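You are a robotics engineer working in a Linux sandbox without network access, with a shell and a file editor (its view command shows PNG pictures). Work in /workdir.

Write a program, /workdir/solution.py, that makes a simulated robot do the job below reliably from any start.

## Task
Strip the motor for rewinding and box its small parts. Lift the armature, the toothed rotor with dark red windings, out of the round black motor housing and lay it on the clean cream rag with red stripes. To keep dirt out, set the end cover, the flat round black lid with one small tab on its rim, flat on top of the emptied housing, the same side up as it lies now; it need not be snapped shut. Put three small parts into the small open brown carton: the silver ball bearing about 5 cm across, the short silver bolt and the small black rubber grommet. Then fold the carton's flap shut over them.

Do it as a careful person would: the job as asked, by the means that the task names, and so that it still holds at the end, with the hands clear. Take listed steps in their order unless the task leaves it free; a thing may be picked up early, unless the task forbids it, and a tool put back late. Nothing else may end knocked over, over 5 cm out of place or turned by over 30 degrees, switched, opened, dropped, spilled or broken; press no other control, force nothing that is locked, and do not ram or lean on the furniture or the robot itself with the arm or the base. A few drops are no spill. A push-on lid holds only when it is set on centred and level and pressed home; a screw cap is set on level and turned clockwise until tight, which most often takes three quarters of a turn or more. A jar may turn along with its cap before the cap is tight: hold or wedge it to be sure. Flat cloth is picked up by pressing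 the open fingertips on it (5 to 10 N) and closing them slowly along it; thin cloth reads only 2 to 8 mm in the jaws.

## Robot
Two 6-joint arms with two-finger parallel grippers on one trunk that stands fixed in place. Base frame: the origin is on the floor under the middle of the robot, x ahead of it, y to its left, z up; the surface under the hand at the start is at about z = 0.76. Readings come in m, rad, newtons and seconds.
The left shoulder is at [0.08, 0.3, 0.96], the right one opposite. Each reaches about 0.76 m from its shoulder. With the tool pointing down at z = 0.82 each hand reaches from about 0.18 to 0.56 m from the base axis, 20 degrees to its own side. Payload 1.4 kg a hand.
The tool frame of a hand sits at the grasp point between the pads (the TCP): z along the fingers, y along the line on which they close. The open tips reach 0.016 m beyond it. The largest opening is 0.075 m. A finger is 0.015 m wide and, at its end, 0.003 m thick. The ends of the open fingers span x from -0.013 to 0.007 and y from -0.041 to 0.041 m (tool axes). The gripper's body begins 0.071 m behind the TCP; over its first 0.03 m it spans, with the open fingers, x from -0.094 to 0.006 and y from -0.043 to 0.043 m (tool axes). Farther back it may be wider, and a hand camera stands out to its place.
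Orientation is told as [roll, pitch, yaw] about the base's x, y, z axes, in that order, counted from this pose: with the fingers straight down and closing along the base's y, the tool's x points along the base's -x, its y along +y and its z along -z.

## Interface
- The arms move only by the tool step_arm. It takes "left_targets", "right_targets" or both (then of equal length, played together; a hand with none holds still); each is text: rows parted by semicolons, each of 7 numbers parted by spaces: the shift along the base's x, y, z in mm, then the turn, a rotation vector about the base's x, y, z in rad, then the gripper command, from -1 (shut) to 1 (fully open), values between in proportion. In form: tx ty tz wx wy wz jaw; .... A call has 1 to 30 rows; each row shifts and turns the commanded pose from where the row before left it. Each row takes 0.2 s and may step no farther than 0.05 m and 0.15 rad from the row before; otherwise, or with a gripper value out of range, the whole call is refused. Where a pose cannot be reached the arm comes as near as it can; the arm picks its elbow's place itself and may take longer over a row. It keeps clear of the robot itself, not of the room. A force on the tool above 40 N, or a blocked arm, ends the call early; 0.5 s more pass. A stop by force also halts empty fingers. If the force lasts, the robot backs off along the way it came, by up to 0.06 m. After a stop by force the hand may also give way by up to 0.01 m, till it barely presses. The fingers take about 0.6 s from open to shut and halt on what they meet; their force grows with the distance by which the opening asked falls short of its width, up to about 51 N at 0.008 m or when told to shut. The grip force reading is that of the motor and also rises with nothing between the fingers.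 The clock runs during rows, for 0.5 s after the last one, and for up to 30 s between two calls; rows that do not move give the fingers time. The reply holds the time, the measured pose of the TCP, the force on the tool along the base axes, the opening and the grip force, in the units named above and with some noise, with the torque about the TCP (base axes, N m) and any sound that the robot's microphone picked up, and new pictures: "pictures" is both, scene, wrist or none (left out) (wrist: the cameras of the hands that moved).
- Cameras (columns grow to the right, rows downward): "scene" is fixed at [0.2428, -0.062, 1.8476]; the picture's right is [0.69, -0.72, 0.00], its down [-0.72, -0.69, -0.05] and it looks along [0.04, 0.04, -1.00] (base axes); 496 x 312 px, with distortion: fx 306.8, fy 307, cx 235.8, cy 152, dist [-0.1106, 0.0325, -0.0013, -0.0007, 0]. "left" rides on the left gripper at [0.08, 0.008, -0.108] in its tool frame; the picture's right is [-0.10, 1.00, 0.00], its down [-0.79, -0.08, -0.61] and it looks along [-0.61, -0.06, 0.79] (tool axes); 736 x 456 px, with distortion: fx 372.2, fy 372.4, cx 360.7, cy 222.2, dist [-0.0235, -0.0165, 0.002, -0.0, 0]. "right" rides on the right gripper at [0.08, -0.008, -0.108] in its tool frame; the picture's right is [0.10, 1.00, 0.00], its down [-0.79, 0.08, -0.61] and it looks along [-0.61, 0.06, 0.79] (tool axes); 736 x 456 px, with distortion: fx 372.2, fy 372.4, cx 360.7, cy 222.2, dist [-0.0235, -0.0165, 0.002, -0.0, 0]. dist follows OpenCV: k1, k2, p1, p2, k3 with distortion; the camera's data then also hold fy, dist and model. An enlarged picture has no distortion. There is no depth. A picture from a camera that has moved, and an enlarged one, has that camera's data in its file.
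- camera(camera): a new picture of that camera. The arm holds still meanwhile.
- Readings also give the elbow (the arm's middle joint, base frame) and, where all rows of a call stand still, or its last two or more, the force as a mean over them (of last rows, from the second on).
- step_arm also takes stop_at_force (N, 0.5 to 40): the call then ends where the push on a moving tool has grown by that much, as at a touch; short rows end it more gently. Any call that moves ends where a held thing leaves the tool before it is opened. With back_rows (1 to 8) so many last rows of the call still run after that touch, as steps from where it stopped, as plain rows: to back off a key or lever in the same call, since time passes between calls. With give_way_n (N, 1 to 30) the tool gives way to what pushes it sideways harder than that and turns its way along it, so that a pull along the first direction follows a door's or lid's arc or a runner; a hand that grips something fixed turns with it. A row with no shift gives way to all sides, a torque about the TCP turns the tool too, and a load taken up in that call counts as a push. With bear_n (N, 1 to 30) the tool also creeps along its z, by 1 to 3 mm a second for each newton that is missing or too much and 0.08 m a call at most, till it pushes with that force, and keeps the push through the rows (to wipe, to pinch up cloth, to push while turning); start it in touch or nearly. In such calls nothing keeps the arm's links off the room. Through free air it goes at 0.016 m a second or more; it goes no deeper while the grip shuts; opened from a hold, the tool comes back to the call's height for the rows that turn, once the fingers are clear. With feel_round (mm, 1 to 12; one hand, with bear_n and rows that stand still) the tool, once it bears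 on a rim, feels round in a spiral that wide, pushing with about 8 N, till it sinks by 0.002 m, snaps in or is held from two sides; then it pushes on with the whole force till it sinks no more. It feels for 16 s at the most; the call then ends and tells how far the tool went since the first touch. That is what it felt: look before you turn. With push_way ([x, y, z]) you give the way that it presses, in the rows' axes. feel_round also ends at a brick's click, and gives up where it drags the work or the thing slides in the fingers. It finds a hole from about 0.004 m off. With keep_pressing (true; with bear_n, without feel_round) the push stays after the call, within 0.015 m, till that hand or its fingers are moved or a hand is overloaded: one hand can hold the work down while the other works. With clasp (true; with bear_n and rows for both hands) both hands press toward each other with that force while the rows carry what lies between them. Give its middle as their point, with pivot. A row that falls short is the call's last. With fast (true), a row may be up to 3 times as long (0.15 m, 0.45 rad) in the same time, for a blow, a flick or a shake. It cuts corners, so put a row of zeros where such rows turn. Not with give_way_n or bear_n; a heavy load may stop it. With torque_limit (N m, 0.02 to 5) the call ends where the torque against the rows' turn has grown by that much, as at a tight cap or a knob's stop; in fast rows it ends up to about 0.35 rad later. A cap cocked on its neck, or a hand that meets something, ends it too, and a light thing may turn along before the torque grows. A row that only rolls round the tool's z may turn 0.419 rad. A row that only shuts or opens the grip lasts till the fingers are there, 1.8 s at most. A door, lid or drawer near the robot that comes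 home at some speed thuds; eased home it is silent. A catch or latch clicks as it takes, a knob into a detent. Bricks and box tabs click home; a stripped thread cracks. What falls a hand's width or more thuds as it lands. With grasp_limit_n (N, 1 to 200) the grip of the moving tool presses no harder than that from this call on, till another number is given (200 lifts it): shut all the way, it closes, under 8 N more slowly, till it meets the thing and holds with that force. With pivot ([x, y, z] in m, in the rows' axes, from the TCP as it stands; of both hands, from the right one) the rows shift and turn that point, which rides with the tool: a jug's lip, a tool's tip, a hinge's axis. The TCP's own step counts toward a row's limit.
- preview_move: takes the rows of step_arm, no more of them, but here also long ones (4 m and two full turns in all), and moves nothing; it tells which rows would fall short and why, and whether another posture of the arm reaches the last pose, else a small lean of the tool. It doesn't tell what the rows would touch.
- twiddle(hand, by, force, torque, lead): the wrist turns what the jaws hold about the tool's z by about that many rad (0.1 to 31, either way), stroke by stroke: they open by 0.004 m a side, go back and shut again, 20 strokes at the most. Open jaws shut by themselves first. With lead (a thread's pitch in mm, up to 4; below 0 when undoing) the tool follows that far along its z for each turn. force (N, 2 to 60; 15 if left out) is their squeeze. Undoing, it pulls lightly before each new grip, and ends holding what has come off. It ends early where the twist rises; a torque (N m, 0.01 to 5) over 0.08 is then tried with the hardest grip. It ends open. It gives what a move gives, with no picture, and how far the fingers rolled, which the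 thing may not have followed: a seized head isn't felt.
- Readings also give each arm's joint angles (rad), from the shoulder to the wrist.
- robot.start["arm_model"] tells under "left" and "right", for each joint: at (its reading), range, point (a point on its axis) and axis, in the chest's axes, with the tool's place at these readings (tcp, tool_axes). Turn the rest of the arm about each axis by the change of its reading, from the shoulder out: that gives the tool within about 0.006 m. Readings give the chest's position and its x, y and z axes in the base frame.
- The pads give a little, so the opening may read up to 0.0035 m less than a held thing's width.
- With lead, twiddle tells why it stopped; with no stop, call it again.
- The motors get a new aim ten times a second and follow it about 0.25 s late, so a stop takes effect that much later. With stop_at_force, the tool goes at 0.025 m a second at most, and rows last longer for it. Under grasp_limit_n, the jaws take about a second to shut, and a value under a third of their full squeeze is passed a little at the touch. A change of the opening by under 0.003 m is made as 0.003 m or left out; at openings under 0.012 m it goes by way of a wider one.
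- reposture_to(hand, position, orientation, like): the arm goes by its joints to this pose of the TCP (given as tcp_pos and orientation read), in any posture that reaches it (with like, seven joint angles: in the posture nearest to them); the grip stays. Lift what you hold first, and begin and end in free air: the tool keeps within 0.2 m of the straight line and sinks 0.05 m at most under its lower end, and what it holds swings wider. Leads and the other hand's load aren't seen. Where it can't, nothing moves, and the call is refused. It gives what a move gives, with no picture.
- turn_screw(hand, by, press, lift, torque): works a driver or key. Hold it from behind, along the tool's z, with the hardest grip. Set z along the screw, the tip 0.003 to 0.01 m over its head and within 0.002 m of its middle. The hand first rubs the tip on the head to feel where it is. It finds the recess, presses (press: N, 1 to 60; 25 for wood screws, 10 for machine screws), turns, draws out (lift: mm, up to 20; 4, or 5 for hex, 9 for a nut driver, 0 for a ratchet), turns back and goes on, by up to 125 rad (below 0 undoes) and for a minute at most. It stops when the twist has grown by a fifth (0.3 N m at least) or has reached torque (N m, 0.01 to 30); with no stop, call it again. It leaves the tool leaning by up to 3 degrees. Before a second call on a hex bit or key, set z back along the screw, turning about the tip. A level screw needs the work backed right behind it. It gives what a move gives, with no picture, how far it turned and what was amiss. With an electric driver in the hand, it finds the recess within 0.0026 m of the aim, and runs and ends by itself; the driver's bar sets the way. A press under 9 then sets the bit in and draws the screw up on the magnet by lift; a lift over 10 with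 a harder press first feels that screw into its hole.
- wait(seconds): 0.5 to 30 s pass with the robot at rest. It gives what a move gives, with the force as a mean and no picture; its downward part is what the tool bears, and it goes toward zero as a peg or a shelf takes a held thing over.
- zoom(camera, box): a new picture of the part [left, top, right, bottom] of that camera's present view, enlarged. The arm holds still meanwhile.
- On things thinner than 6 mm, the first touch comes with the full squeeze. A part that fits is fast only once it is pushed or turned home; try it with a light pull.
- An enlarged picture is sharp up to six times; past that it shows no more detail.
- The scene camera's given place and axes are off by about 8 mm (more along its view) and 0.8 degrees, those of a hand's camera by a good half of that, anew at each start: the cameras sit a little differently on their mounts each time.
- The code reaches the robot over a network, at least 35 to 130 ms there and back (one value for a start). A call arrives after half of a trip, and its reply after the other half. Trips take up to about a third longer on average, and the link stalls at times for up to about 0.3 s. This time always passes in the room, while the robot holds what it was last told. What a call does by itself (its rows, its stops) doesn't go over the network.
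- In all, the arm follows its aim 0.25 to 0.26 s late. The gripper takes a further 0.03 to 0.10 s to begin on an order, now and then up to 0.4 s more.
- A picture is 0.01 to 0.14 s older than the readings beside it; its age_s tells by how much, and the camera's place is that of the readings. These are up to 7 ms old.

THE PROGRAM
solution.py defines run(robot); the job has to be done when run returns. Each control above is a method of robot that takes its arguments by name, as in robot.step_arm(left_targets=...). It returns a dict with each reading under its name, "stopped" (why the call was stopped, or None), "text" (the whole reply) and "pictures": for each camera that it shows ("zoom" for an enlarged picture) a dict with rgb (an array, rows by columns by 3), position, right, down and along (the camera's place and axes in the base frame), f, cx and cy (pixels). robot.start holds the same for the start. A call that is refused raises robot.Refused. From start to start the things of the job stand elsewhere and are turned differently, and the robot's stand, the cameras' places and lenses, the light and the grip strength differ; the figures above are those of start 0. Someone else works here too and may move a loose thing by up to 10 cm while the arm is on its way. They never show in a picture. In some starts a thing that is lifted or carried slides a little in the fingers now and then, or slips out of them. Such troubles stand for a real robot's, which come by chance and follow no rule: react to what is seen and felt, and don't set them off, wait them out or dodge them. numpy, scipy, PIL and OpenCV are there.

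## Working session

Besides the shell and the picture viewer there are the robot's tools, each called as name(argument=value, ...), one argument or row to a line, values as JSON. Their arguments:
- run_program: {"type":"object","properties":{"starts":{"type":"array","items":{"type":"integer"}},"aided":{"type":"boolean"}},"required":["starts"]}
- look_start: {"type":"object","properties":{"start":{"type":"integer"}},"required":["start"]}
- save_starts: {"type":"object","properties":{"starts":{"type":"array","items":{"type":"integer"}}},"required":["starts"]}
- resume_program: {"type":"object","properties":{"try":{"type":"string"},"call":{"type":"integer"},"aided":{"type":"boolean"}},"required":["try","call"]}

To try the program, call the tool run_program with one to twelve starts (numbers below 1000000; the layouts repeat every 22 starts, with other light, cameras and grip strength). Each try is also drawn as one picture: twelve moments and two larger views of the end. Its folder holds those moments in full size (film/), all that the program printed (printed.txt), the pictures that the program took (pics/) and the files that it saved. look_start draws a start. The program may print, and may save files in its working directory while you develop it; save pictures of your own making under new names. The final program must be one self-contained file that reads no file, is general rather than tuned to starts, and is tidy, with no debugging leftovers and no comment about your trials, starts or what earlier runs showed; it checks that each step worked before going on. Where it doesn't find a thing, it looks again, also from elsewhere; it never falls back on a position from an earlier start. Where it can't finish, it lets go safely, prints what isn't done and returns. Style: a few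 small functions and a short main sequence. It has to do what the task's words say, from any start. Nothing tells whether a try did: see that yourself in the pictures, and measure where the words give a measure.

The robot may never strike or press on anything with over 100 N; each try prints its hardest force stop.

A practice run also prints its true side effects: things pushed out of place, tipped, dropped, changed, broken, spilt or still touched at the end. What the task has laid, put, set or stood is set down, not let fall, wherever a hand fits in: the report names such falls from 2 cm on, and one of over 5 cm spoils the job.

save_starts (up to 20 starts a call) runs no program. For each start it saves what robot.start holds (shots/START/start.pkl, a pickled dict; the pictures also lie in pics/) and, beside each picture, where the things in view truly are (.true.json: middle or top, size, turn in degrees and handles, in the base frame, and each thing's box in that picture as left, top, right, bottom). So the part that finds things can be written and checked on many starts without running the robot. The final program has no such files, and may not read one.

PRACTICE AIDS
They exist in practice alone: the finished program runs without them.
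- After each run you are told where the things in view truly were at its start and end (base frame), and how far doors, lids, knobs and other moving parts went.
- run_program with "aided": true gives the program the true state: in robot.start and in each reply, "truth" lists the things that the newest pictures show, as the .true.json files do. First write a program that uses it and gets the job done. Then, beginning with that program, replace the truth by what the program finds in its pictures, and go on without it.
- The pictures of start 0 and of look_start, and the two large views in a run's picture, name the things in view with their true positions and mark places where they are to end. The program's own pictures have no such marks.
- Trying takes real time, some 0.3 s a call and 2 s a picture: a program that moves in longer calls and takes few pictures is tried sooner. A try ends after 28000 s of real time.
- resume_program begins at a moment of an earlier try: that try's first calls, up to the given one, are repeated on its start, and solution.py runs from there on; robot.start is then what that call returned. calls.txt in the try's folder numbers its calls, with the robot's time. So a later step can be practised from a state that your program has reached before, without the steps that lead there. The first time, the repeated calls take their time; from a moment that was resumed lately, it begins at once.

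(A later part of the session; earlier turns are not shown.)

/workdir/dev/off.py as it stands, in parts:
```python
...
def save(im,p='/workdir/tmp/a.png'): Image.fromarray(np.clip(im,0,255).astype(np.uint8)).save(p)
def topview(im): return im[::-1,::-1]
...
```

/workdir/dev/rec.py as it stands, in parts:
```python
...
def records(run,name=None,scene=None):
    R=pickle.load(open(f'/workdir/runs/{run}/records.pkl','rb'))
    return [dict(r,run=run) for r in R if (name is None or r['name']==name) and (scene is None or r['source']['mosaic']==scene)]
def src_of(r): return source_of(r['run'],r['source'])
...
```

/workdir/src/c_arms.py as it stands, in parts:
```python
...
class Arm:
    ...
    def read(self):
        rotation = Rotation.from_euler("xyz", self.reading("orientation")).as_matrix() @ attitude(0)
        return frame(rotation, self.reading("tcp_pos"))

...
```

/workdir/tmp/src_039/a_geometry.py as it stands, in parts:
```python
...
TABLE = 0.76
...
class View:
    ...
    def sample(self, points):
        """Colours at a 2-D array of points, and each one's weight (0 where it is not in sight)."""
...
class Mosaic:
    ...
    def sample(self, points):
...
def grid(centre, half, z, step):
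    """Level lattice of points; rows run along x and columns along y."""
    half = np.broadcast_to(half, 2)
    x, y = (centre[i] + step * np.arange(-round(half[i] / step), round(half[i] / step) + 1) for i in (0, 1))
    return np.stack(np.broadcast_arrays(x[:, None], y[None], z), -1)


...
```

run_program(
  starts=[200,201,202,203,204,205,206,207,208,209,210,211],
)

```text
start 200: the program ran to its end; ended at 555 s after 472 calls; force stops 0; side effects: none; picture: runs/044_start200/film.png
truly, at the start (base frame, m): motor armature middle [0.48, 0.23, 0.797], turned -90.0 degrees; clean cream rag middle [0.423, 0.438, 0.761], its own corners [[0.316, 0.535, 0.761], [0.325, 0.338, 0.761], [0.523, 0.345, 0.762], [0.515, 0.542, 0.761]], 100% lying open; motor end cover middle [0.461, 0.004, 0.774], turned 180.0 degrees; motor housing middle [0.48, 0.224, 0.783], turned -90.0 degrees; old bearing middle [0.333, 0.287, 0.767], turned 124.0 degrees; small open carton middle [0.402, -0.218, 0.817], turned 5.0 degrees; rubber grommet middle [0.38, 0.01, 0.771], turned -144.0 degrees; carton flap middle [0.396, -0.151, 0.881], turned to 11.7 degrees (shut 180.0, open 0.0); compressor shaft middle [0.654, 0.347, 0.904], turned to -0.0 degrees (shut 0.0, open 360.0); air-con compressor middle [0.672, 0.345, 0.833], turned -90.0 degrees; small pry bar middle [0.725, 0.291, 0.767], turned 4.0 degrees; grey screwdriver middle [0.698, 0.061, 0.776], turned -13.0 degrees; extension bar middle [0.698, 0.101, 0.768], turned -22.0 degrees; small spanner middle [0.76, 0.238, 0.765], turned -30.0 degrees; small hex key middle [0.765, 0.215, 0.766], turned -92.0 degrees; medium hex key middle [0.729, 0.151, 0.766], turned -160.0 degrees
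truly, at the end (base frame, m): motor armature middle [0.424, 0.44, 0.793], turned -89.0 degrees; clean cream rag middle [0.423, 0.438, 0.761], its own corners [[0.316, 0.535, 0.761], [0.325, 0.338, 0.761], [0.523, 0.345, 0.762], [0.515, 0.542, 0.761]], 100% lying open; motor end cover middle [0.475, 0.22, 0.82], turned 180.0 degrees; motor housing middle [0.475, 0.225, 0.783], turned -90.0 degrees; old bearing middle [0.405, -0.224, 0.771], turned 176.0 degrees; small open carton middle [0.402, -0.218, 0.817], turned 5.0 degrees; short bolt middle [0.405, -0.224, 0.768], turned -38.0 degrees; carton flap middle [0.401, -0.201, 0.876], turned to 180.0 degrees (shut 180.0, open 0.0); vice jaw middle [0.43, -0.718, 0.83], slid to -0.0 (shut 0.0, open 0.08); vice screw bar middle [0.43, -0.793, 0.806], turned to -0.0 degrees (shut 0.0, open 200.0)
truly, parts that move: carton flap turns from 180 (shut) to 0 (open) degrees: 11.7 at the start, 11.7 to 180 on the way, 180 at the end; compressor shaft turns from 0 (shut) to 360 (open) degrees: -0 at the start, -0 to -0 on the way, -0 at the end; vice jaw slides from 0 (shut) to 80 (open) mm: -0 at the start, -0 to -0 on the way, -0 at the end; compressor pulley seat turns from 0 (shut) to 360 (open) degrees: 0 at the start, 0 to 0 on the way, 0 at the end; vice screw bar turns from 0 (shut) to 200 (open) degrees: -0 at the start, -0 to -0 on the way, -0 at the end
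The job is done.
cpu 115

start 201: the program ran to its end; ended at 514 s after 395 calls; force stops 0; side effects: none; picture: runs/044_start201/film.png
truly, at the start (base frame, m): motor armature middle [0.43, 0.18, 0.797], turned -90.0 degrees; clean cream rag middle [0.373, 0.388, 0.761], its own corners [[0.266, 0.485, 0.761], [0.275, 0.288, 0.761], [0.473, 0.295, 0.762], [0.465, 0.492, 0.761]], 100% lying open; motor end cover middle [0.471, 0.0, 0.774], turned -90.0 degrees; motor housing middle [0.43, 0.174, 0.783], turned -90.0 degrees; old bearing middle [0.286, 0.226, 0.767], turned 50.0 degrees; small open carton middle [0.368, -0.24, 0.817], turned -134.0 degrees; rubber grommet middle [0.279, -0.074, 0.771], turned 39.0 degrees; carton flap middle [0.416, -0.287, 0.881], turned to 11.7 degrees (shut 180.0, open 0.0); compressor shaft middle [0.604, 0.297, 0.904], turned to -0.0 degrees (shut 0.0, open 360.0); compressor pulley seat middle [0.604, 0.297, 0.863], turned to 0.0 degrees (shut 0.0, open 360.0); air-con compressor middle [0.622, 0.295, 0.833], turned -90.0 degrees; ball-pein hammer middle [0.652, -0.11, 0.777], turned -25.0 degrees; small pry bar middle [0.675, 0.241, 0.767], turned 4.0 degrees; blue screwdriver middle [0.67, -0.083, 0.774], turned 157.0 degrees; large hex key middle [0.744, -0.14, 0.767], turned -134.0 degrees; black impact wrench socket middle [0.757, -0.135, 0.782], turned -90.0 degrees
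truly, at the end (base frame, m): motor armature middle [0.371, 0.385, 0.793], turned -91.0 degrees; clean cream rag middle [0.373, 0.388, 0.761], its own corners [[0.266, 0.485, 0.761], [0.275, 0.288, 0.761], [0.473, 0.295, 0.762], [0.465, 0.492, 0.761]], 100% lying open; motor end cover middle [0.439, 0.179, 0.82], turned -90.0 degrees; motor housing middle [0.428, 0.174, 0.783], turned -90.0 degrees; old bearing middle [0.363, -0.236, 0.771], turned 40.0 degrees; small open carton middle [0.369, -0.24, 0.817], turned -133.0 degrees; rubber grommet middle [0.36, -0.236, 0.789], turned 41.0 degrees; short bolt middle [0.352, -0.284, 0.768], turned -79.0 degrees; carton flap middle [0.382, -0.252, 0.876], turned to 180.0 degrees (shut 180.0, open 0.0); vice jaw middle [0.38, -0.768, 0.83], slid to -0.0 (shut 0.0, open 0.08); six-hundred-millimetre wiper pack middle [0.131, 0.956, 1.07], turned 0.0 degrees; six-hundred-millimetre wiper pack middle [0.213, 0.952, 1.07], turned 0.0 degrees; vice screw bar middle [0.38, -0.843, 0.806], turned to -0.0 degrees (shut 0.0, open 200.0)
truly, parts that move: carton flap turns from 180 (shut) to 0 (open) degrees: 11.7 at the start, 11.7 to 180 on the way, 180 at the end; compressor shaft turns from 0 (shut) to 360 (open) degrees: -0 at the start, -0 to -0 on the way, -0 at the end; compressor pulley seat turns from 0 (shut) to 360 (open) degrees: 0 at the start, 0 to 0 on the way, 0 at the end; vice jaw slides from 0 (shut) to 80 (open) mm: -0 at the start, -0 to -0 on the way, -0 at the end; vice screw bar turns from 0 (shut) to 200 (open) degrees: -0 at the start, -0 to -0 on the way, -0 at the end
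The job is done.
cpu 110

start 202: the program ran to its end; ended at 681 s after 580 calls; force stops 0; side effects: none; picture: runs/044_start202/film.png
truly, at the start (base frame, m): motor armature middle [0.53, 0.23, 0.797], turned -90.0 degrees; clean cream rag middle [0.473, 0.438, 0.761], its own corners [[0.366, 0.535, 0.761], [0.375, 0.338, 0.761], [0.573, 0.345, 0.762], [0.565, 0.542, 0.761]], 100% lying open; motor end cover middle [0.571, 0.05, 0.774], turned -90.0 degrees; motor housing middle [0.53, 0.224, 0.783], turned -90.0 degrees; old bearing middle [0.397, 0.284, 0.767], turned -44.0 degrees; small open carton middle [0.38, -0.122, 0.817], turned 124.0 degrees; rubber grommet middle [0.521, 0.133, 0.771], turned -173.0 degrees; short bolt middle [0.381, 0.197, 0.764], turned -26.0 degrees; carton flap middle [0.325, -0.16, 0.881], turned to 11.7 degrees (shut 180.0, open 0.0); compressor shaft middle [0.704, 0.347, 0.904], turned to -0.0 degrees (shut 0.0, open 360.0); compressor pulley seat middle [0.704, 0.347, 0.863], turned to 0.0 degrees (shut 0.0, open 360.0); air-con compressor middle [0.722, 0.345, 0.833], turned -90.0 degrees; small pry bar middle [0.775, 0.291, 0.767], turned 4.0 degrees; grey screwdriver middle [0.748, 0.061, 0.776], turned -13.0 degrees; extension bar middle [0.748, 0.101, 0.768], turned -22.0 degrees; vice jaw middle [0.48, -0.718, 0.83], slid to -0.0 (shut 0.0, open 0.08)
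truly, at the end (base frame, m): motor armature middle [0.47, 0.439, 0.793], turned -90.0 degrees; clean cream rag middle [0.473, 0.438, 0.761], its own corners [[0.366, 0.535, 0.761], [0.375, 0.338, 0.761], [0.573, 0.345, 0.762], [0.565, 0.542, 0.761]], 100% lying open; motor end cover middle [0.54, 0.231, 0.82], turned -89.0 degrees; motor housing middle [0.528, 0.225, 0.783], turned -90.0 degrees; old bearing middle [0.374, -0.124, 0.771], turned -148.0 degrees; small open carton middle [0.382, -0.12, 0.817], turned 125.0 degrees; rubber grommet middle [0.373, -0.124, 0.791], turned 107.0 degrees; carton flap middle [0.368, -0.13, 0.876], turned to 180.0 degrees (shut 180.0, open 0.0); vice jaw middle [0.48, -0.718, 0.83], slid to -0.0 (shut 0.0, open 0.08); vice screw bar middle [0.48, -0.793, 0.806], turned to -0.0 degrees (shut 0.0, open 200.0)
truly, parts that move: carton flap turns from 180 (shut) to 0 (open) degrees: 11.7 at the start, 11.7 to 180 on the way, 180 at the end; compressor shaft turns from 0 (shut) to 360 (open) degrees: -0 at the start, -0 to -0 on the way, -0 at the end; compressor pulley seat turns from 0 (shut) to 360 (open) degrees: 0 at the start, 0 to 0 on the way, 0 at the end; vice jaw slides from 0 (shut) to 80 (open) mm: -0 at the start, -0 to -0 on the way, -0 at the end; vice screw bar turns from 0 (shut) to 200 (open) degrees: -0 at the start, -0 to -0 on the way, -0 at the end
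Setback: the grommet is not where it was.
Setback: the grommet is not where it was.
The job is done.
cpu 138

start 203: the program ran to its end; ended at 606 s after 413 calls; force stops 0; side effects: none; picture: runs/044_start203/film.png
truly, at the start (base frame, m): motor armature middle [0.48, 0.23, 0.797], turned -90.0 degrees; clean cream rag middle [0.423, 0.438, 0.761], its own corners [[0.316, 0.535, 0.761], [0.325, 0.338, 0.761], [0.523, 0.345, 0.762], [0.515, 0.542, 0.761]], 100% lying open; motor end cover middle [0.455, 0.065, 0.774], turned -10.0 degrees; motor housing middle [0.48, 0.224, 0.783], turned -90.0 degrees; old bearing middle [0.308, 0.238, 0.767], turned 107.0 degrees; small open carton middle [0.339, -0.125, 0.817], turned -134.0 degrees; rubber grommet middle [0.284, 0.044, 0.771], turned -20.0 degrees; short bolt middle [0.386, 0.262, 0.764], turned 59.0 degrees; carton flap middle [0.387, -0.172, 0.881], turned to 11.7 degrees (shut 180.0, open 0.0); compressor pulley seat middle [0.654, 0.347, 0.863], turned to 0.0 degrees (shut 0.0, open 360.0); air-con compressor middle [0.672, 0.345, 0.833], turned -90.0 degrees; small pry bar middle [0.725, 0.291, 0.767], turned 4.0 degrees; grey screwdriver middle [0.698, 0.061, 0.776], turned -13.0 degrees; extension bar middle [0.698, 0.101, 0.768], turned -22.0 degrees; small spanner middle [0.76, 0.238, 0.765], turned -30.0 degrees; small hex key middle [0.765, 0.215, 0.766], turned -92.0 degrees
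truly, at the end (base frame, m): motor armature middle [0.417, 0.437, 0.793], turned -90.0 degrees; clean cream rag middle [0.423, 0.438, 0.761], its own corners [[0.316, 0.535, 0.761], [0.325, 0.338, 0.761], [0.523, 0.345, 0.762], [0.515, 0.542, 0.761]], 100% lying open; motor end cover middle [0.471, 0.239, 0.82], turned 21.0 degrees; motor housing middle [0.475, 0.224, 0.783], turned -91.0 degrees; old bearing middle [0.336, -0.123, 0.771], turned 69.0 degrees; small open carton middle [0.339, -0.125, 0.817], turned -134.0 degrees; rubber grommet middle [0.337, -0.124, 0.79], turned -24.0 degrees; short bolt middle [0.301, -0.152, 0.768], turned 152.0 degrees; carton flap middle [0.352, -0.137, 0.876], turned to 180.0 degrees (shut 180.0, open 0.0); vice jaw middle [0.43, -0.718, 0.83], slid to -0.0 (shut 0.0, open 0.08); vice screw bar middle [0.43, -0.793, 0.806], turned to -0.0 degrees (shut 0.0, open 200.0)
truly, parts that move: carton flap turns from 180 (shut) to 0 (open) degrees: 11.7 at the start, 11.7 to 180 on the way, 180 at the end; compressor pulley seat turns from 0 (shut) to 360 (open) degrees: 0 at the start, 0 to 0 on the way, 0 at the end; vice jaw slides from 0 (shut) to 80 (open) mm: -0 at the start, -0 to -0 on the way, -0 at the end; compressor shaft turns from 0 (shut) to 360 (open) degrees: -0 at the start, -0 to -0 on the way, -0 at the end; vice screw bar turns from 0 (shut) to 200 (open) degrees: -0 at the start, -0 to -0 on the way, -0 at the end
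Setback: the bolt is not where it was.
Setback: the bolt is not where it was.
Setback: the bolt is not where it was.
The job is done.
cpu 134

start 204: the program ran to its end; ended at 522 s after 425 calls; force stops 0; side effects: none; picture: runs/044_start204/film.png
truly, at the start (base frame, m): motor armature middle [0.48, 0.23, 0.797], turned -90.0 degrees; clean cream rag middle [0.423, 0.438, 0.761], its own corners [[0.316, 0.535, 0.761], [0.325, 0.338, 0.761], [0.523, 0.345, 0.762], [0.515, 0.542, 0.761]], 100% lying open; motor end cover middle [0.438, 0.054, 0.774], turned -171.0 degrees; motor housing middle [0.48, 0.224, 0.783], turned -90.0 degrees; old bearing middle [0.371, 0.208, 0.767], turned -2.0 degrees; small open carton middle [0.42, -0.124, 0.817], turned -94.0 degrees; rubber grommet middle [0.314, 0.087, 0.771], turned -163.0 degrees; short bolt middle [0.447, 0.14, 0.764], turned -1.0 degrees; carton flap middle [0.487, -0.128, 0.881], turned to 11.7 degrees (shut 180.0, open 0.0); compressor shaft middle [0.654, 0.347, 0.904], turned to -0.0 degrees (shut 0.0, open 360.0); air-con compressor middle [0.672, 0.345, 0.833], turned -90.0 degrees; small pry bar middle [0.725, 0.291, 0.767], turned 4.0 degrees; grey screwdriver middle [0.698, 0.061, 0.776], turned -13.0 degrees; extension bar middle [0.698, 0.101, 0.768], turned -22.0 degrees; small spanner middle [0.76, 0.238, 0.765], turned -30.0 degrees; small hex key middle [0.765, 0.215, 0.766], turned -92.0 degrees
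truly, at the end (base frame, m): motor armature middle [0.42, 0.439, 0.793], turned -90.0 degrees; clean cream rag middle [0.423, 0.438, 0.761], its own corners [[0.316, 0.535, 0.761], [0.325, 0.338, 0.761], [0.523, 0.345, 0.762], [0.515, 0.542, 0.761]], 100% lying open; motor end cover middle [0.477, 0.217, 0.82], turned -171.0 degrees; motor housing middle [0.476, 0.226, 0.783], turned -90.0 degrees; old bearing middle [0.415, -0.125, 0.771], turned -26.0 degrees; small open carton middle [0.421, -0.123, 0.817], turned -93.0 degrees; rubber grommet middle [0.411, -0.128, 0.791], turned -107.0 degrees; carton flap middle [0.438, -0.124, 0.876], turned to 180.0 degrees (shut 180.0, open 0.0); vice jaw middle [0.43, -0.718, 0.83], slid to -0.0 (shut 0.0, open 0.08); vice screw bar middle [0.43, -0.793, 0.806], turned to -0.0 degrees (shut 0.0, open 200.0)
truly, parts that move: carton flap turns from 180 (shut) to 0 (open) degrees: 11.7 at the start, 11.7 to 180 on the way, 180 at the end; compressor shaft turns from 0 (shut) to 360 (open) degrees: -0 at the start, -0 to -0 on the way, -0 at the end; vice jaw slides from 0 (shut) to 80 (open) mm: -0 at the start, -0 to -0 on the way, -0 at the end; compressor pulley seat turns from 0 (shut) to 360 (open) degrees: 0 at the start, 0 to 0 on the way, 0 at the end; vice screw bar turns from 0 (shut) to 200 (open) degrees: -0 at the start, -0 to -0 on the way, -0 at the end
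Setback: the bearing is not where it was.
The job is done.
cpu 116

start 205: the program ran to its end; ended at 254 s after 193 calls; force stops 0; side effects: motor end cover was let fall 5 cm into its place; picture: runs/044_start205/film.png
truly, at the start (base frame, m): motor armature middle [0.43, 0.23, 0.797], turned -90.0 degrees; clean cream rag middle [0.373, 0.438, 0.761], its own corners [[0.266, 0.535, 0.761], [0.275, 0.338, 0.761], [0.473, 0.345, 0.762], [0.465, 0.542, 0.761]], 100% lying open; motor end cover middle [0.471, 0.05, 0.774], turned -90.0 degrees; motor housing middle [0.43, 0.224, 0.783], turned -90.0 degrees; old bearing middle [0.257, 0.299, 0.767], turned 37.0 degrees; small open carton middle [0.388, -0.13, 0.817], turned 155.0 degrees; rubber grommet middle [0.287, 0.112, 0.771], turned -16.0 degrees; carton flap middle [0.36, -0.191, 0.881], turned to 11.7 degrees (shut 180.0, open 0.0); compressor shaft middle [0.604, 0.347, 0.904], turned to -0.0 degrees (shut 0.0, open 360.0); compressor pulley seat middle [0.604, 0.347, 0.863], turned to 0.0 degrees (shut 0.0, open 360.0); air-con compressor middle [0.622, 0.345, 0.833], turned -90.0 degrees; small pry bar middle [0.675, 0.291, 0.767], turned 4.0 degrees; grey screwdriver middle [0.648, 0.061, 0.776], turned -13.0 degrees; extension bar middle [0.648, 0.101, 0.768], turned -22.0 degrees; small spanner middle [0.71, 0.238, 0.765], turned -30.0 degrees; small hex key middle [0.715, 0.215, 0.766], turned -92.0 degrees
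truly, at the end (base frame, m): motor armature middle [0.369, 0.438, 0.793], turned -91.0 degrees; clean cream rag middle [0.373, 0.438, 0.761], its own corners [[0.266, 0.535, 0.761], [0.275, 0.338, 0.761], [0.473, 0.345, 0.762], [0.465, 0.542, 0.761]], 100% lying open; motor end cover middle [0.479, 0.136, 0.774], turned -12.0 degrees; motor housing middle [0.427, 0.226, 0.783], turned -90.0 degrees; old bearing middle [0.257, 0.299, 0.767], turned 37.0 degrees; small open carton middle [0.388, -0.13, 0.817], turned 155.0 degrees; rubber grommet middle [0.287, 0.112, 0.771], turned -16.0 degrees; carton flap middle [0.36, -0.191, 0.881], turned to 11.7 degrees (shut 180.0, open 0.0); vice jaw middle [0.38, -0.718, 0.83], slid to -0.0 (shut 0.0, open 0.08); vice screw bar middle [0.38, -0.793, 0.806], turned to -0.0 degrees (shut 0.0, open 200.0)
truly, parts that move: carton flap turns from 180 (shut) to 0 (open) degrees: 11.7 at the start, 11.7 to 11.7 on the way, 11.7 at the end; compressor shaft turns from 0 (shut) to 360 (open) degrees: -0 at the start, -0 to -0 on the way, -0 at the end; compressor pulley seat turns from 0 (shut) to 360 (open) degrees: 0 at the start, 0 to 0 on the way, 0 at the end; vice screw bar turns from 0 (shut) to 200 (open) degrees: -0 at the start, -0 to -0 on the way, -0 at the end; vice jaw slides from 0 (shut) to 80 (open) mm: -0 at the start, -0 to -0 on the way, -0 at the end
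Setback: the left arm stopped: stopped in row 8 (left hand): the held thing left the tool; the commanded pose is now the measured one.
Setback: there is no way to carry the cover.
Setback: there is no way to carry the cover.
Setback: there is no way to carry the cover.
Setback: there is no way to carry the cover.
Setback: there is no way to carry the cover.
Not done: set the cover on the housing; put the bearing, the bolt and the grommet into the carton; fold the flap shut.
cpu 82

start 206: the program ran to its end; ended at 477 s after 322 calls; force stops 0; side effects: none; picture: runs/044_start206/film.png
truly, at the start (base frame, m): motor armature middle [0.43, 0.23, 0.797], turned -90.0 degrees; clean cream rag middle [0.373, 0.438, 0.761], its own corners [[0.266, 0.535, 0.761], [0.275, 0.338, 0.761], [0.473, 0.345, 0.762], [0.465, 0.542, 0.761]], 100% lying open; motor end cover middle [0.471, 0.05, 0.774], turned -90.0 degrees; motor housing middle [0.43, 0.224, 0.783], turned -90.0 degrees; old bearing middle [0.263, 0.215, 0.767], turned 178.0 degrees; small open carton middle [0.319, -0.186, 0.817], turned 66.0 degrees; rubber grommet middle [0.369, 0.103, 0.771], turned -171.0 degrees; short bolt middle [0.313, 0.095, 0.764], turned -57.0 degrees; carton flap middle [0.258, -0.159, 0.881], turned to 11.7 degrees (shut 180.0, open 0.0); compressor shaft middle [0.604, 0.347, 0.904], turned to -0.0 degrees (shut 0.0, open 360.0); air-con compressor middle [0.622, 0.345, 0.833], turned -90.0 degrees; small pry bar middle [0.675, 0.291, 0.767], turned 4.0 degrees; grey screwdriver middle [0.648, 0.061, 0.776], turned -13.0 degrees; extension bar middle [0.648, 0.101, 0.768], turned -22.0 degrees; small spanner middle [0.71, 0.238, 0.765], turned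 -30.0 degrees; small hex key middle [0.715, 0.215, 0.766], turned -92.0 degrees
truly, at the end (base frame, m): motor armature middle [0.373, 0.439, 0.794], turned -93.0 degrees; clean cream rag middle [0.373, 0.438, 0.761], its own corners [[0.266, 0.535, 0.761], [0.275, 0.338, 0.761], [0.473, 0.345, 0.762], [0.465, 0.542, 0.761]], 100% lying open; motor end cover middle [0.442, 0.232, 0.82], turned -90.0 degrees; motor housing middle [0.429, 0.225, 0.783], turned -90.0 degrees; small open carton middle [0.319, -0.186, 0.817], turned 66.0 degrees; carton flap middle [0.303, -0.179, 0.876], turned to 180.0 degrees (shut 180.0, open 0.0); vice jaw middle [0.38, -0.718, 0.83], slid to -0.0 (shut 0.0, open 0.08); vice screw bar middle [0.38, -0.793, 0.806], turned to -0.0 degrees (shut 0.0, open 200.0)
truly, parts that move: carton flap turns from 180 (shut) to 0 (open) degrees: 11.7 at the start, 11.7 to 180 on the way, 180 at the end; compressor shaft turns from 0 (shut) to 360 (open) degrees: -0 at the start, -0 to -0 on the way, -0 at the end; compressor pulley seat turns from 0 (shut) to 360 (open) degrees: 0 at the start, 0 to 0 on the way, 0 at the end; vice jaw slides from 0 (shut) to 80 (open) mm: -0 at the start, -0 to -0 on the way, -0 at the end; vice screw bar turns from 0 (shut) to 200 (open) degrees: -0 at the start, -0 to -0 on the way, -0 at the end
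Setback: the grommet is not where it was.
The job is done.
cpu 106

start 207: the program ran to its end; ended at 539 s after 443 calls; force stops 0; side effects: none; picture: runs/044_start207/film.png
truly, at the start (base frame, m): motor armature middle [0.48, 0.23, 0.797], turned -90.0 degrees; clean cream rag middle [0.423, 0.438, 0.761], its own corners [[0.316, 0.535, 0.761], [0.325, 0.338, 0.761], [0.523, 0.345, 0.762], [0.515, 0.542, 0.761]], 100% lying open; motor end cover middle [0.521, 0.05, 0.774], turned -90.0 degrees; motor housing middle [0.48, 0.224, 0.783], turned -90.0 degrees; old bearing middle [0.298, 0.201, 0.767], turned 126.0 degrees; small open carton middle [0.411, -0.139, 0.817], turned -85.0 degrees; rubber grommet middle [0.306, 0.014, 0.771], turned -110.0 degrees; short bolt middle [0.369, 0.175, 0.764], turned -111.0 degrees; carton flap middle [0.478, -0.133, 0.881], turned to 11.7 degrees (shut 180.0, open 0.0); compressor shaft middle [0.654, 0.347, 0.904], turned to -0.0 degrees (shut 0.0, open 360.0); compressor pulley seat middle [0.654, 0.347, 0.863], turned to 0.0 degrees (shut 0.0, open 360.0); air-con compressor middle [0.672, 0.345, 0.833], turned -90.0 degrees; small pry bar middle [0.725, 0.291, 0.767], turned 4.0 degrees; grey screwdriver middle [0.698, 0.061, 0.776], turned -13.0 degrees; extension bar middle [0.698, 0.101, 0.768], turned -22.0 degrees; small spanner middle [0.76, 0.238, 0.765], turned -30.0 degrees
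truly, at the end (base frame, m): motor armature middle [0.419, 0.437, 0.794], turned -88.0 degrees; clean cream rag middle [0.423, 0.438, 0.761], its own corners [[0.316, 0.535, 0.761], [0.325, 0.338, 0.761], [0.523, 0.345, 0.762], [0.515, 0.542, 0.761]], 100% lying open; motor end cover middle [0.491, 0.231, 0.82], turned -89.0 degrees; motor housing middle [0.477, 0.225, 0.783], turned -90.0 degrees; old bearing middle [0.407, -0.141, 0.771], turned 30.0 degrees; small open carton middle [0.412, -0.14, 0.817], turned -86.0 degrees; rubber grommet middle [0.41, -0.14, 0.79], turned -85.0 degrees; short bolt middle [0.426, -0.18, 0.768], turned 94.0 degrees; carton flap middle [0.429, -0.138, 0.876], turned to 180.0 degrees (shut 180.0, open 0.0); vice jaw middle [0.43, -0.718, 0.83], slid to -0.0 (shut 0.0, open 0.08); vice screw bar middle [0.43, -0.793, 0.806], turned to -0.0 degrees (shut 0.0, open 200.0); six-hundred-millimetre wiper pack middle [0.263, 1.002, 1.07], turned 0.0 degrees
truly, parts that move: carton flap turns from 180 (shut) to 0 (open) degrees: 11.7 at the start, 11.7 to 180 on the way, 180 at the end; compressor shaft turns from 0 (shut) to 360 (open) degrees: -0 at the start, -0 to -0 on the way, -0 at the end; compressor pulley seat turns from 0 (shut) to 360 (open) degrees: 0 at the start, 0 to 0 on the way, 0 at the end; vice jaw slides from 0 (shut) to 80 (open) mm: -0 at the start, -0 to -0 on the way, -0 at the end; vice screw bar turns from 0 (shut) to 200 (open) degrees: -0 at the start, -0 to -0 on the way, -0 at the end
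The job is done.
cpu 114

start 208: the program ran to its end; ended at 557 s after 454 calls; force stops 0; side effects: none; picture: runs/044_start208/film.png
truly, at the start (base frame, m): motor armature middle [0.48, 0.23, 0.797], turned -90.0 degrees; clean cream rag middle [0.423, 0.438, 0.761], its own corners [[0.316, 0.535, 0.761], [0.325, 0.338, 0.761], [0.523, 0.345, 0.762], [0.515, 0.542, 0.761]], 100% lying open; motor end cover middle [0.521, 0.05, 0.774], turned -90.0 degrees; motor housing middle [0.48, 0.224, 0.783], turned -90.0 degrees; old bearing middle [0.311, 0.164, 0.767], turned -11.0 degrees; small open carton middle [0.356, -0.098, 0.817], turned 122.0 degrees; rubber grommet middle [0.372, 0.131, 0.771], turned 168.0 degrees; carton flap middle [0.299, -0.133, 0.881], turned to 11.7 degrees (shut 180.0, open 0.0); compressor shaft middle [0.654, 0.347, 0.904], turned to -0.0 degrees (shut 0.0, open 360.0); air-con compressor middle [0.672, 0.345, 0.833], turned -90.0 degrees; small pry bar middle [0.725, 0.291, 0.767], turned 4.0 degrees; grey screwdriver middle [0.698, 0.061, 0.776], turned -13.0 degrees; extension bar middle [0.698, 0.101, 0.768], turned -22.0 degrees; small spanner middle [0.76, 0.238, 0.765], turned -30.0 degrees; small hex key middle [0.765, 0.215, 0.766], turned -92.0 degrees; medium hex key middle [0.729, 0.151, 0.766], turned -160.0 degrees
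truly, at the end (base frame, m): motor armature middle [0.417, 0.437, 0.793], turned -90.0 degrees; clean cream rag middle [0.423, 0.438, 0.761], its own corners [[0.316, 0.535, 0.761], [0.325, 0.338, 0.761], [0.523, 0.345, 0.762], [0.515, 0.542, 0.761]], 100% lying open; motor end cover middle [0.488, 0.231, 0.82], turned -90.0 degrees; motor housing middle [0.477, 0.226, 0.783], turned -90.0 degrees; small open carton middle [0.353, -0.098, 0.817], turned 120.0 degrees; rubber grommet middle [0.345, -0.104, 0.79], turned 180.0 degrees; short bolt middle [0.372, -0.13, 0.768], turned -62.0 degrees; carton flap middle [0.338, -0.106, 0.876], turned to 180.0 degrees (shut 180.0, open 0.0); vice jaw middle [0.43, -0.718, 0.83], slid to -0.0 (shut 0.0, open 0.08); vice screw bar middle [0.43, -0.793, 0.806], turned to -0.0 degrees (shut 0.0, open 200.0); six-hundred-millimetre wiper pack middle [0.017, 1.006, 1.07], turned 0.0 degrees
truly, parts that move: carton flap turns from 180 (shut) to 0 (open) degrees: 11.7 at the start, 11.7 to 180 on the way, 180 at the end; compressor shaft turns from 0 (shut) to 360 (open) degrees: -0 at the start, -0 to -0 on the way, -0 at the end; vice jaw slides from 0 (shut) to 80 (open) mm: -0 at the start, -0 to -0 on the way, -0 at the end; compressor pulley seat turns from 0 (shut) to 360 (open) degrees: 0 at the start, 0 to 0 on the way, 0 at the end; vice screw bar turns from 0 (shut) to 200 (open) degrees: -0 at the start, -0 to -0 on the way, -0 at the end
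Setback: the right arm stopped: stopped in row 6 (right hand): the held thing left the tool; the commanded pose is now the measured one.
The job is done.
cpu 113

start 209: the program ran to its end; ended at 603 s after 526 calls; force stops 0; side effects: none; picture: runs/044_start209/film.png
truly, at the start (base frame, m): motor armature middle [0.43, 0.23, 0.797], turned -90.0 degrees; clean cream rag middle [0.373, 0.438, 0.761], its own corners [[0.266, 0.535, 0.761], [0.275, 0.338, 0.761], [0.473, 0.345, 0.762], [0.465, 0.542, 0.761]], 100% lying open; motor end cover middle [0.396, 0.051, 0.774], turned -3.0 degrees; motor housing middle [0.43, 0.224, 0.783], turned -90.0 degrees; old bearing middle [0.321, 0.297, 0.767], turned -116.0 degrees; small open carton middle [0.381, -0.108, 0.817], turned 122.0 degrees; rubber grommet middle [0.299, 0.113, 0.771], turned 80.0 degrees; carton flap middle [0.324, -0.144, 0.881], turned to 11.7 degrees (shut 180.0, open 0.0); compressor pulley seat middle [0.604, 0.347, 0.863], turned to 0.0 degrees (shut 0.0, open 360.0); air-con compressor middle [0.622, 0.345, 0.833], turned -90.0 degrees; small pry bar middle [0.675, 0.291, 0.767], turned 4.0 degrees; grey screwdriver middle [0.648, 0.061, 0.776], turned -13.0 degrees; extension bar middle [0.648, 0.101, 0.768], turned -22.0 degrees; small spanner middle [0.71, 0.238, 0.765], turned -30.0 degrees; small hex key middle [0.715, 0.215, 0.766], turned -92.0 degrees; medium hex key middle [0.679, 0.151, 0.766], turned -160.0 degrees
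truly, at the end (base frame, m): motor armature middle [0.371, 0.44, 0.793], turned -88.0 degrees; clean cream rag middle [0.373, 0.438, 0.761], its own corners [[0.266, 0.535, 0.761], [0.275, 0.338, 0.761], [0.473, 0.345, 0.762], [0.465, 0.542, 0.761]], 100% lying open; motor end cover middle [0.431, 0.238, 0.82], turned -3.0 degrees; motor housing middle [0.43, 0.224, 0.783], turned -90.0 degrees; small open carton middle [0.379, -0.108, 0.817], turned 120.0 degrees; rubber grommet middle [0.376, -0.111, 0.791], turned 142.0 degrees; short bolt middle [0.388, -0.064, 0.768], turned -4.0 degrees; carton flap middle [0.364, -0.116, 0.876], turned to 180.0 degrees (shut 180.0, open 0.0); vice jaw middle [0.38, -0.718, 0.83], slid to -0.0 (shut 0.0, open 0.08); vice screw bar middle [0.38, -0.793, 0.806], turned to -0.0 degrees (shut 0.0, open 200.0)
truly, parts that move: carton flap turns from 180 (shut) to 0 (open) degrees: 11.7 at the start, 11.7 to 180 on the way, 180 at the end; compressor pulley seat turns from 0 (shut) to 360 (open) degrees: 0 at the start, 0 to 0 on the way, 0 at the end; vice jaw slides from 0 (shut) to 80 (open) mm: -0 at the start, -0 to -0 on the way, -0 at the end; vice screw bar turns from 0 (shut) to 200 (open) degrees: -0 at the start, -0 to -0 on the way, -0 at the end; compressor shaft turns from 0 (shut) to 360 (open) degrees: -0 at the start, -0 to -0 on the way, -0 at the end
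Setback: the left arm stopped: out of reach.
The job is done.
cpu 125

start 210: the program ran to its end; ended at 542 s after 462 calls; force stops 0; side effects: none; picture: runs/044_start210/film.png
truly, at the start (base frame, m): motor armature middle [0.43, 0.23, 0.797], turned -90.0 degrees; clean cream rag middle [0.373, 0.438, 0.761], its own corners [[0.266, 0.535, 0.761], [0.275, 0.338, 0.761], [0.473, 0.345, 0.762], [0.465, 0.542, 0.761]], 100% lying open; motor end cover middle [0.418, 0.065, 0.774], turned 3.0 degrees; motor housing middle [0.43, 0.224, 0.783], turned -90.0 degrees; old bearing middle [0.254, 0.282, 0.767], turned -85.0 degrees; small open carton middle [0.396, -0.222, 0.817], turned 168.0 degrees; rubber grommet middle [0.245, 0.087, 0.771], turned -128.0 degrees; short bolt middle [0.327, 0.164, 0.764], turned -80.0 degrees; carton flap middle [0.382, -0.288, 0.881], turned to 11.5 degrees (shut 180.0, open 0.0); air-con compressor middle [0.622, 0.345, 0.833], turned -90.0 degrees; small pry bar middle [0.675, 0.291, 0.767], turned 4.0 degrees; grey screwdriver middle [0.648, 0.061, 0.776], turned -13.0 degrees; extension bar middle [0.648, 0.101, 0.768], turned -22.0 degrees; small spanner middle [0.71, 0.238, 0.765], turned -30.0 degrees; small hex key middle [0.715, 0.215, 0.766], turned -92.0 degrees; medium hex key middle [0.679, 0.151, 0.766], turned -160.0 degrees
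truly, at the end (base frame, m): motor armature middle [0.366, 0.437, 0.794], turned -90.0 degrees; clean cream rag middle [0.373, 0.438, 0.761], its own corners [[0.266, 0.535, 0.761], [0.275, 0.338, 0.761], [0.473, 0.345, 0.762], [0.465, 0.542, 0.761]], 100% lying open; motor end cover middle [0.427, 0.242, 0.82], turned 5.0 degrees; motor housing middle [0.428, 0.225, 0.783], turned -90.0 degrees; old bearing middle [0.395, -0.229, 0.771], turned 34.0 degrees; small open carton middle [0.396, -0.222, 0.817], turned 168.0 degrees; short bolt middle [0.361, -0.217, 0.768], turned -15.0 degrees; carton flap middle [0.392, -0.239, 0.876], turned to 180.0 degrees (shut 180.0, open 0.0); vice jaw middle [0.38, -0.718, 0.83], slid to -0.0 (shut 0.0, open 0.08); vice screw bar middle [0.38, -0.793, 0.806], turned to -0.0 degrees (shut 0.0, open 200.0)
truly, parts that move: carton flap turns from 180 (shut) to 0 (open) degrees: 11.5 at the start, 11.5 to 180 on the way, 180 at the end; vice jaw slides from 0 (shut) to 80 (open) mm: -0 at the start, -0 to -0 on the way, -0 at the end; compressor shaft turns from 0 (shut) to 360 (open) degrees: -0 at the start, -0 to -0 on the way, -0 at the end; compressor pulley seat turns from 0 (shut) to 360 (open) degrees: 0 at the start, 0 to 0 on the way, 0 at the end; vice screw bar turns from 0 (shut) to 200 (open) degrees: -0 at the start, -0 to -0 on the way, -0 at the end
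Setback: the grommet is not where it was.
The job is done.
cpu 123

start 211: the program ran to its end; ended at 553 s after 411 calls; force stops 0; side effects: none; picture: runs/044_start211/film.png
truly, at the start (base frame, m): motor armature middle [0.43, 0.23, 0.797], turned -90.0 degrees; clean cream rag middle [0.373, 0.438, 0.761], its own corners [[0.266, 0.535, 0.761], [0.275, 0.338, 0.761], [0.473, 0.345, 0.762], [0.465, 0.542, 0.761]], 100% lying open; motor end cover middle [0.373, -0.008, 0.774], turned -109.0 degrees; motor housing middle [0.43, 0.224, 0.783], turned -90.0 degrees; old bearing middle [0.314, 0.237, 0.767], turned -156.0 degrees; small open carton middle [0.276, -0.165, 0.817], turned -3.0 degrees; rubber grommet middle [0.384, 0.119, 0.771], turned -98.0 degrees; carton flap middle [0.279, -0.098, 0.881], turned to 11.7 degrees (shut 180.0, open 0.0); air-con compressor middle [0.622, 0.345, 0.833], turned -90.0 degrees; small pry bar middle [0.675, 0.291, 0.767], turned 4.0 degrees; grey screwdriver middle [0.648, 0.061, 0.776], turned -13.0 degrees; extension bar middle [0.648, 0.101, 0.768], turned -22.0 degrees; small spanner middle [0.71, 0.238, 0.765], turned -30.0 degrees; small hex key middle [0.715, 0.215, 0.766], turned -92.0 degrees; medium hex key middle [0.679, 0.151, 0.766], turned -160.0 degrees; chrome wrench socket middle [0.763, 0.281, 0.772], turned -5.0 degrees
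truly, at the end (base frame, m): motor armature middle [0.37, 0.438, 0.793], turned -90.0 degrees; clean cream rag middle [0.373, 0.438, 0.761], its own corners [[0.266, 0.535, 0.761], [0.275, 0.338, 0.761], [0.473, 0.345, 0.762], [0.465, 0.542, 0.761]], 100% lying open; motor end cover middle [0.435, 0.225, 0.82], turned -129.0 degrees; motor housing middle [0.429, 0.226, 0.783], turned -90.0 degrees; old bearing middle [0.276, -0.18, 0.771], turned -131.0 degrees; small open carton middle [0.276, -0.167, 0.817], turned -3.0 degrees; rubber grommet middle [0.276, -0.184, 0.789], turned -22.0 degrees; carton flap middle [0.277, -0.149, 0.876], turned to 180.0 degrees (shut 180.0, open 0.0); vice jaw middle [0.38, -0.718, 0.83], slid to -0.0 (shut 0.0, open 0.08); vice screw bar middle [0.38, -0.793, 0.806], turned to -0.0 degrees (shut 0.0, open 200.0)
truly, parts that move: carton flap turns from 180 (shut) to 0 (open) degrees: 11.7 at the start, 11.5 to 180 on the way, 180 at the end; vice jaw slides from 0 (shut) to 80 (open) mm: -0 at the start, -0 to -0 on the way, -0 at the end; vice screw bar turns from 0 (shut) to 200 (open) degrees: -0 at the start, -0 to -0 on the way, -0 at the end; compressor shaft turns from 0 (shut) to 360 (open) degrees: -0 at the start, -0 to -0 on the way, -0 at the end; compressor pulley seat turns from 0 (shut) to 360 (open) degrees: 0 at the start, 0 to 0 on the way, 0 at the end
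Setback: the left arm stopped: stopped in row 6 (left hand): the held thing left the tool; the commanded pose is now the measured one.
Setback: the grommet is not where it was.
The job is done.
cpu 117
```

```bash
cd /workdir && sed -n '/STEP 2/,$p' runs/044_start205/log.txt | cut -c1-170 | head -24; for s in 202 203 209; do echo == $s; grep -B4 -A3 "Setback" runs/044_start$s/log.txt | cut -c1-170; done
```

```text
[105  169] == STEP 2 set the cover on the housing
[106  169] way left cost 0.35 slope 0.35 detail 0.0 joints [-0.54  1.02  1.09  0.72  0.17 -0.49]
[106  169] PICK cover
[109  184]    left cover 0.74 [-1  1] 0
[111  187]    left cover 0.77 [-1 -1] 0
[115  193] jaws 0 -> 0.0196 51.7 miss [0.6 0.  0.2] [ 0.   0.  -0.3]
[118  200]    ! STOP stopped in row 8 (left hand): the held thing left the tool; the commanded pose is now the measured one
[118  200] >> Setback: the left arm stopped: stopped in row 8 (left hand): the held thing left the tool; the commanded pose is now the measured one.
[119  201] jaws 0 -> 0.0 39.8 miss [0. 0. 0.] [0. 0. 0.]
[120  203] jaws 0.012 -> 0.0118 0.0 miss [-0.1 -0.2  0. ] [0. 0. 0.]
[133  210]    scene cover near []
[133  210]    scene cover all ['0.81 (469,111) 76', '0.39 (432,232) -181']
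[133  210] way NONE
[133  210] >> Setback: there is no way to carry the cover.
[143  210] way NONE
[143  210] >> Setback: there is no way to carry the cover.
[153  210] way NONE
[153  210] >> Setback: there is no way to carry the cover.
[163  210] way NONE
[163  210] >> Setback: there is no way to carry the cover.
[173  210] way NONE
[173  210] >> Setback: there is no way to carry the cover.
[193  210] >> Not done: set the cover on the housing; put the bearing, the bolt and the grommet into the carton; fold the flap shut.
[193  210] >> cpu 82
== 202
[430  502] way right cost 0.16 slope 0.40 detail None joints [ 0.72  0.96  1.19  0.69 -0.26  0.68]
[430  502] PICK grommet
[433  521]    right grommet 0.89 [0 0] 0
[436  524]    right grommet 0.00 [-461  -28] 0
[436  524] >> Setback: the grommet is not where it was.
[459  534]    all bearing 1 BOXED 0.87 (363,-130) 0 
[460  534] way right cost 0.16 slope 0.40 detail None joints [ 0.74  1.03  1.04  0.87 -0.35  1.05]
[460  534] PICK grommet
[463  553]    right grommet 0.82 [ 2 -2] 0
[466  556]    right grommet 0.00 [-463  -26] 0
[466  556] >> Setback: the grommet is not where it was.
[489  566]    all bearing 1 BOXED 0.87 (363,-130) 0 
[490  566] way right cost 0.16 slope 0.40 detail None joints [ 0.64  1.04  1.03  0.89  0.36 -1.07]
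[490  566] PICK grommet
== 203
[294  428] way right cost 0.59 slope 0.20 detail None joints [ 0.2   0.87  1.46  1.   -0.06 -0.32]
[295  428] way right cost 2.64 slope 0.50 detail 0.0 joints [ 0.07  0.37  2.31 -0.    0.21 -0.41]
[295  428] PICK bolt
[298  444]    right bolt 0.00 [-409  257] 150
[298  444] >> Setback: the bolt is not where it was.
[311  452]    all bearing 1 BOXED 0.68 (341,-119) 0 
[311  452]    all bolt 1 BOXED 0.62 (408,-256) -150 
[312  452] way right cost 0.60 slope 0.20 detail None joints [ 0.15  0.89  1.43  1.02 -0.02 -0.11]
[313  452] way right cost 2.66 slope 0.50 detail 0.0 joints [ 0.07  0.37  2.31 -0.    0.21 -0.41]
[313  452] PICK bolt
[316  469]    right bolt 0.00 [-409  257] 150
[316  469] >> Setback: the bolt is not where it was.
[329  477]    all bearing 1 BOXED 0.68 (341,-119) 0 
[329  477]    all bolt 1 BOXED 0.62 (408,-256) -150 
[330  477] way right cost 0.90 slope 0.20 detail None joints [ 0.15  0.89  1.43  1.02 -0.02 -0.11]
[331  477] way right cost 2.68 slope 0.50 detail 0.0 joints [ 0.07  0.37  2.31 -0.    0.21 -0.41]
[331  477] PICK bolt
[334  493]    right bolt 0.21 [  3 -17] 172
[334  493] >> Setback: the bolt is not where it was.
[347  501]    all bearing 1 BOXED 0.68 (341,-119) 0 
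[348  501] way right cost 0.00 slope 0.00 detail None joints [0.89 0.74 1.62 0.79 0.   1.59]
[348  501] PICK grommet
== 209
[285  328] PICK bolt
[288  344]    left bolt 0.78 [ 0 -2] 0
[291  348]    left bolt 0.74 [0 0] 0
[293  351]    ! left hand out of reach, approached as far as the arm can: row 4 (row 4: the arm would meet the robot's body; short by 0.004 m and 0.0 rad)
[293  351] >> Setback: the left arm stopped: out of reach.
[318  358]    all bearing 1 BOXED 0.86 (371,-106) 0 
[319  358]    ! right hand would fall short: row 7 (row 7: the arm would meet the robot's body; short by 0.025 m and 0.0 rad; no clear posture reaches the last pose f
[320  358] way right cost 1.35 slope 0.50 detail None joints [ 1.19  1.07  1.04  0.59 -0.25  0.48]
```

```bash
cd /workdir && cat > tmp/v.py <<'E'
exec(open('/workdir/dev/rec.py').read())
run=sys.argv[1]; R=records(run,'rag',True); r=R[int(sys.argv[2])]; s=src_of(r)
c,w=s.sample(grid([0.45,0.1],[0.25,0.45],TABLE+0.01,0.001)); save(topview(c))
E
python3 tmp/v.py 044_start205 -1
```

```text
(no output)
```

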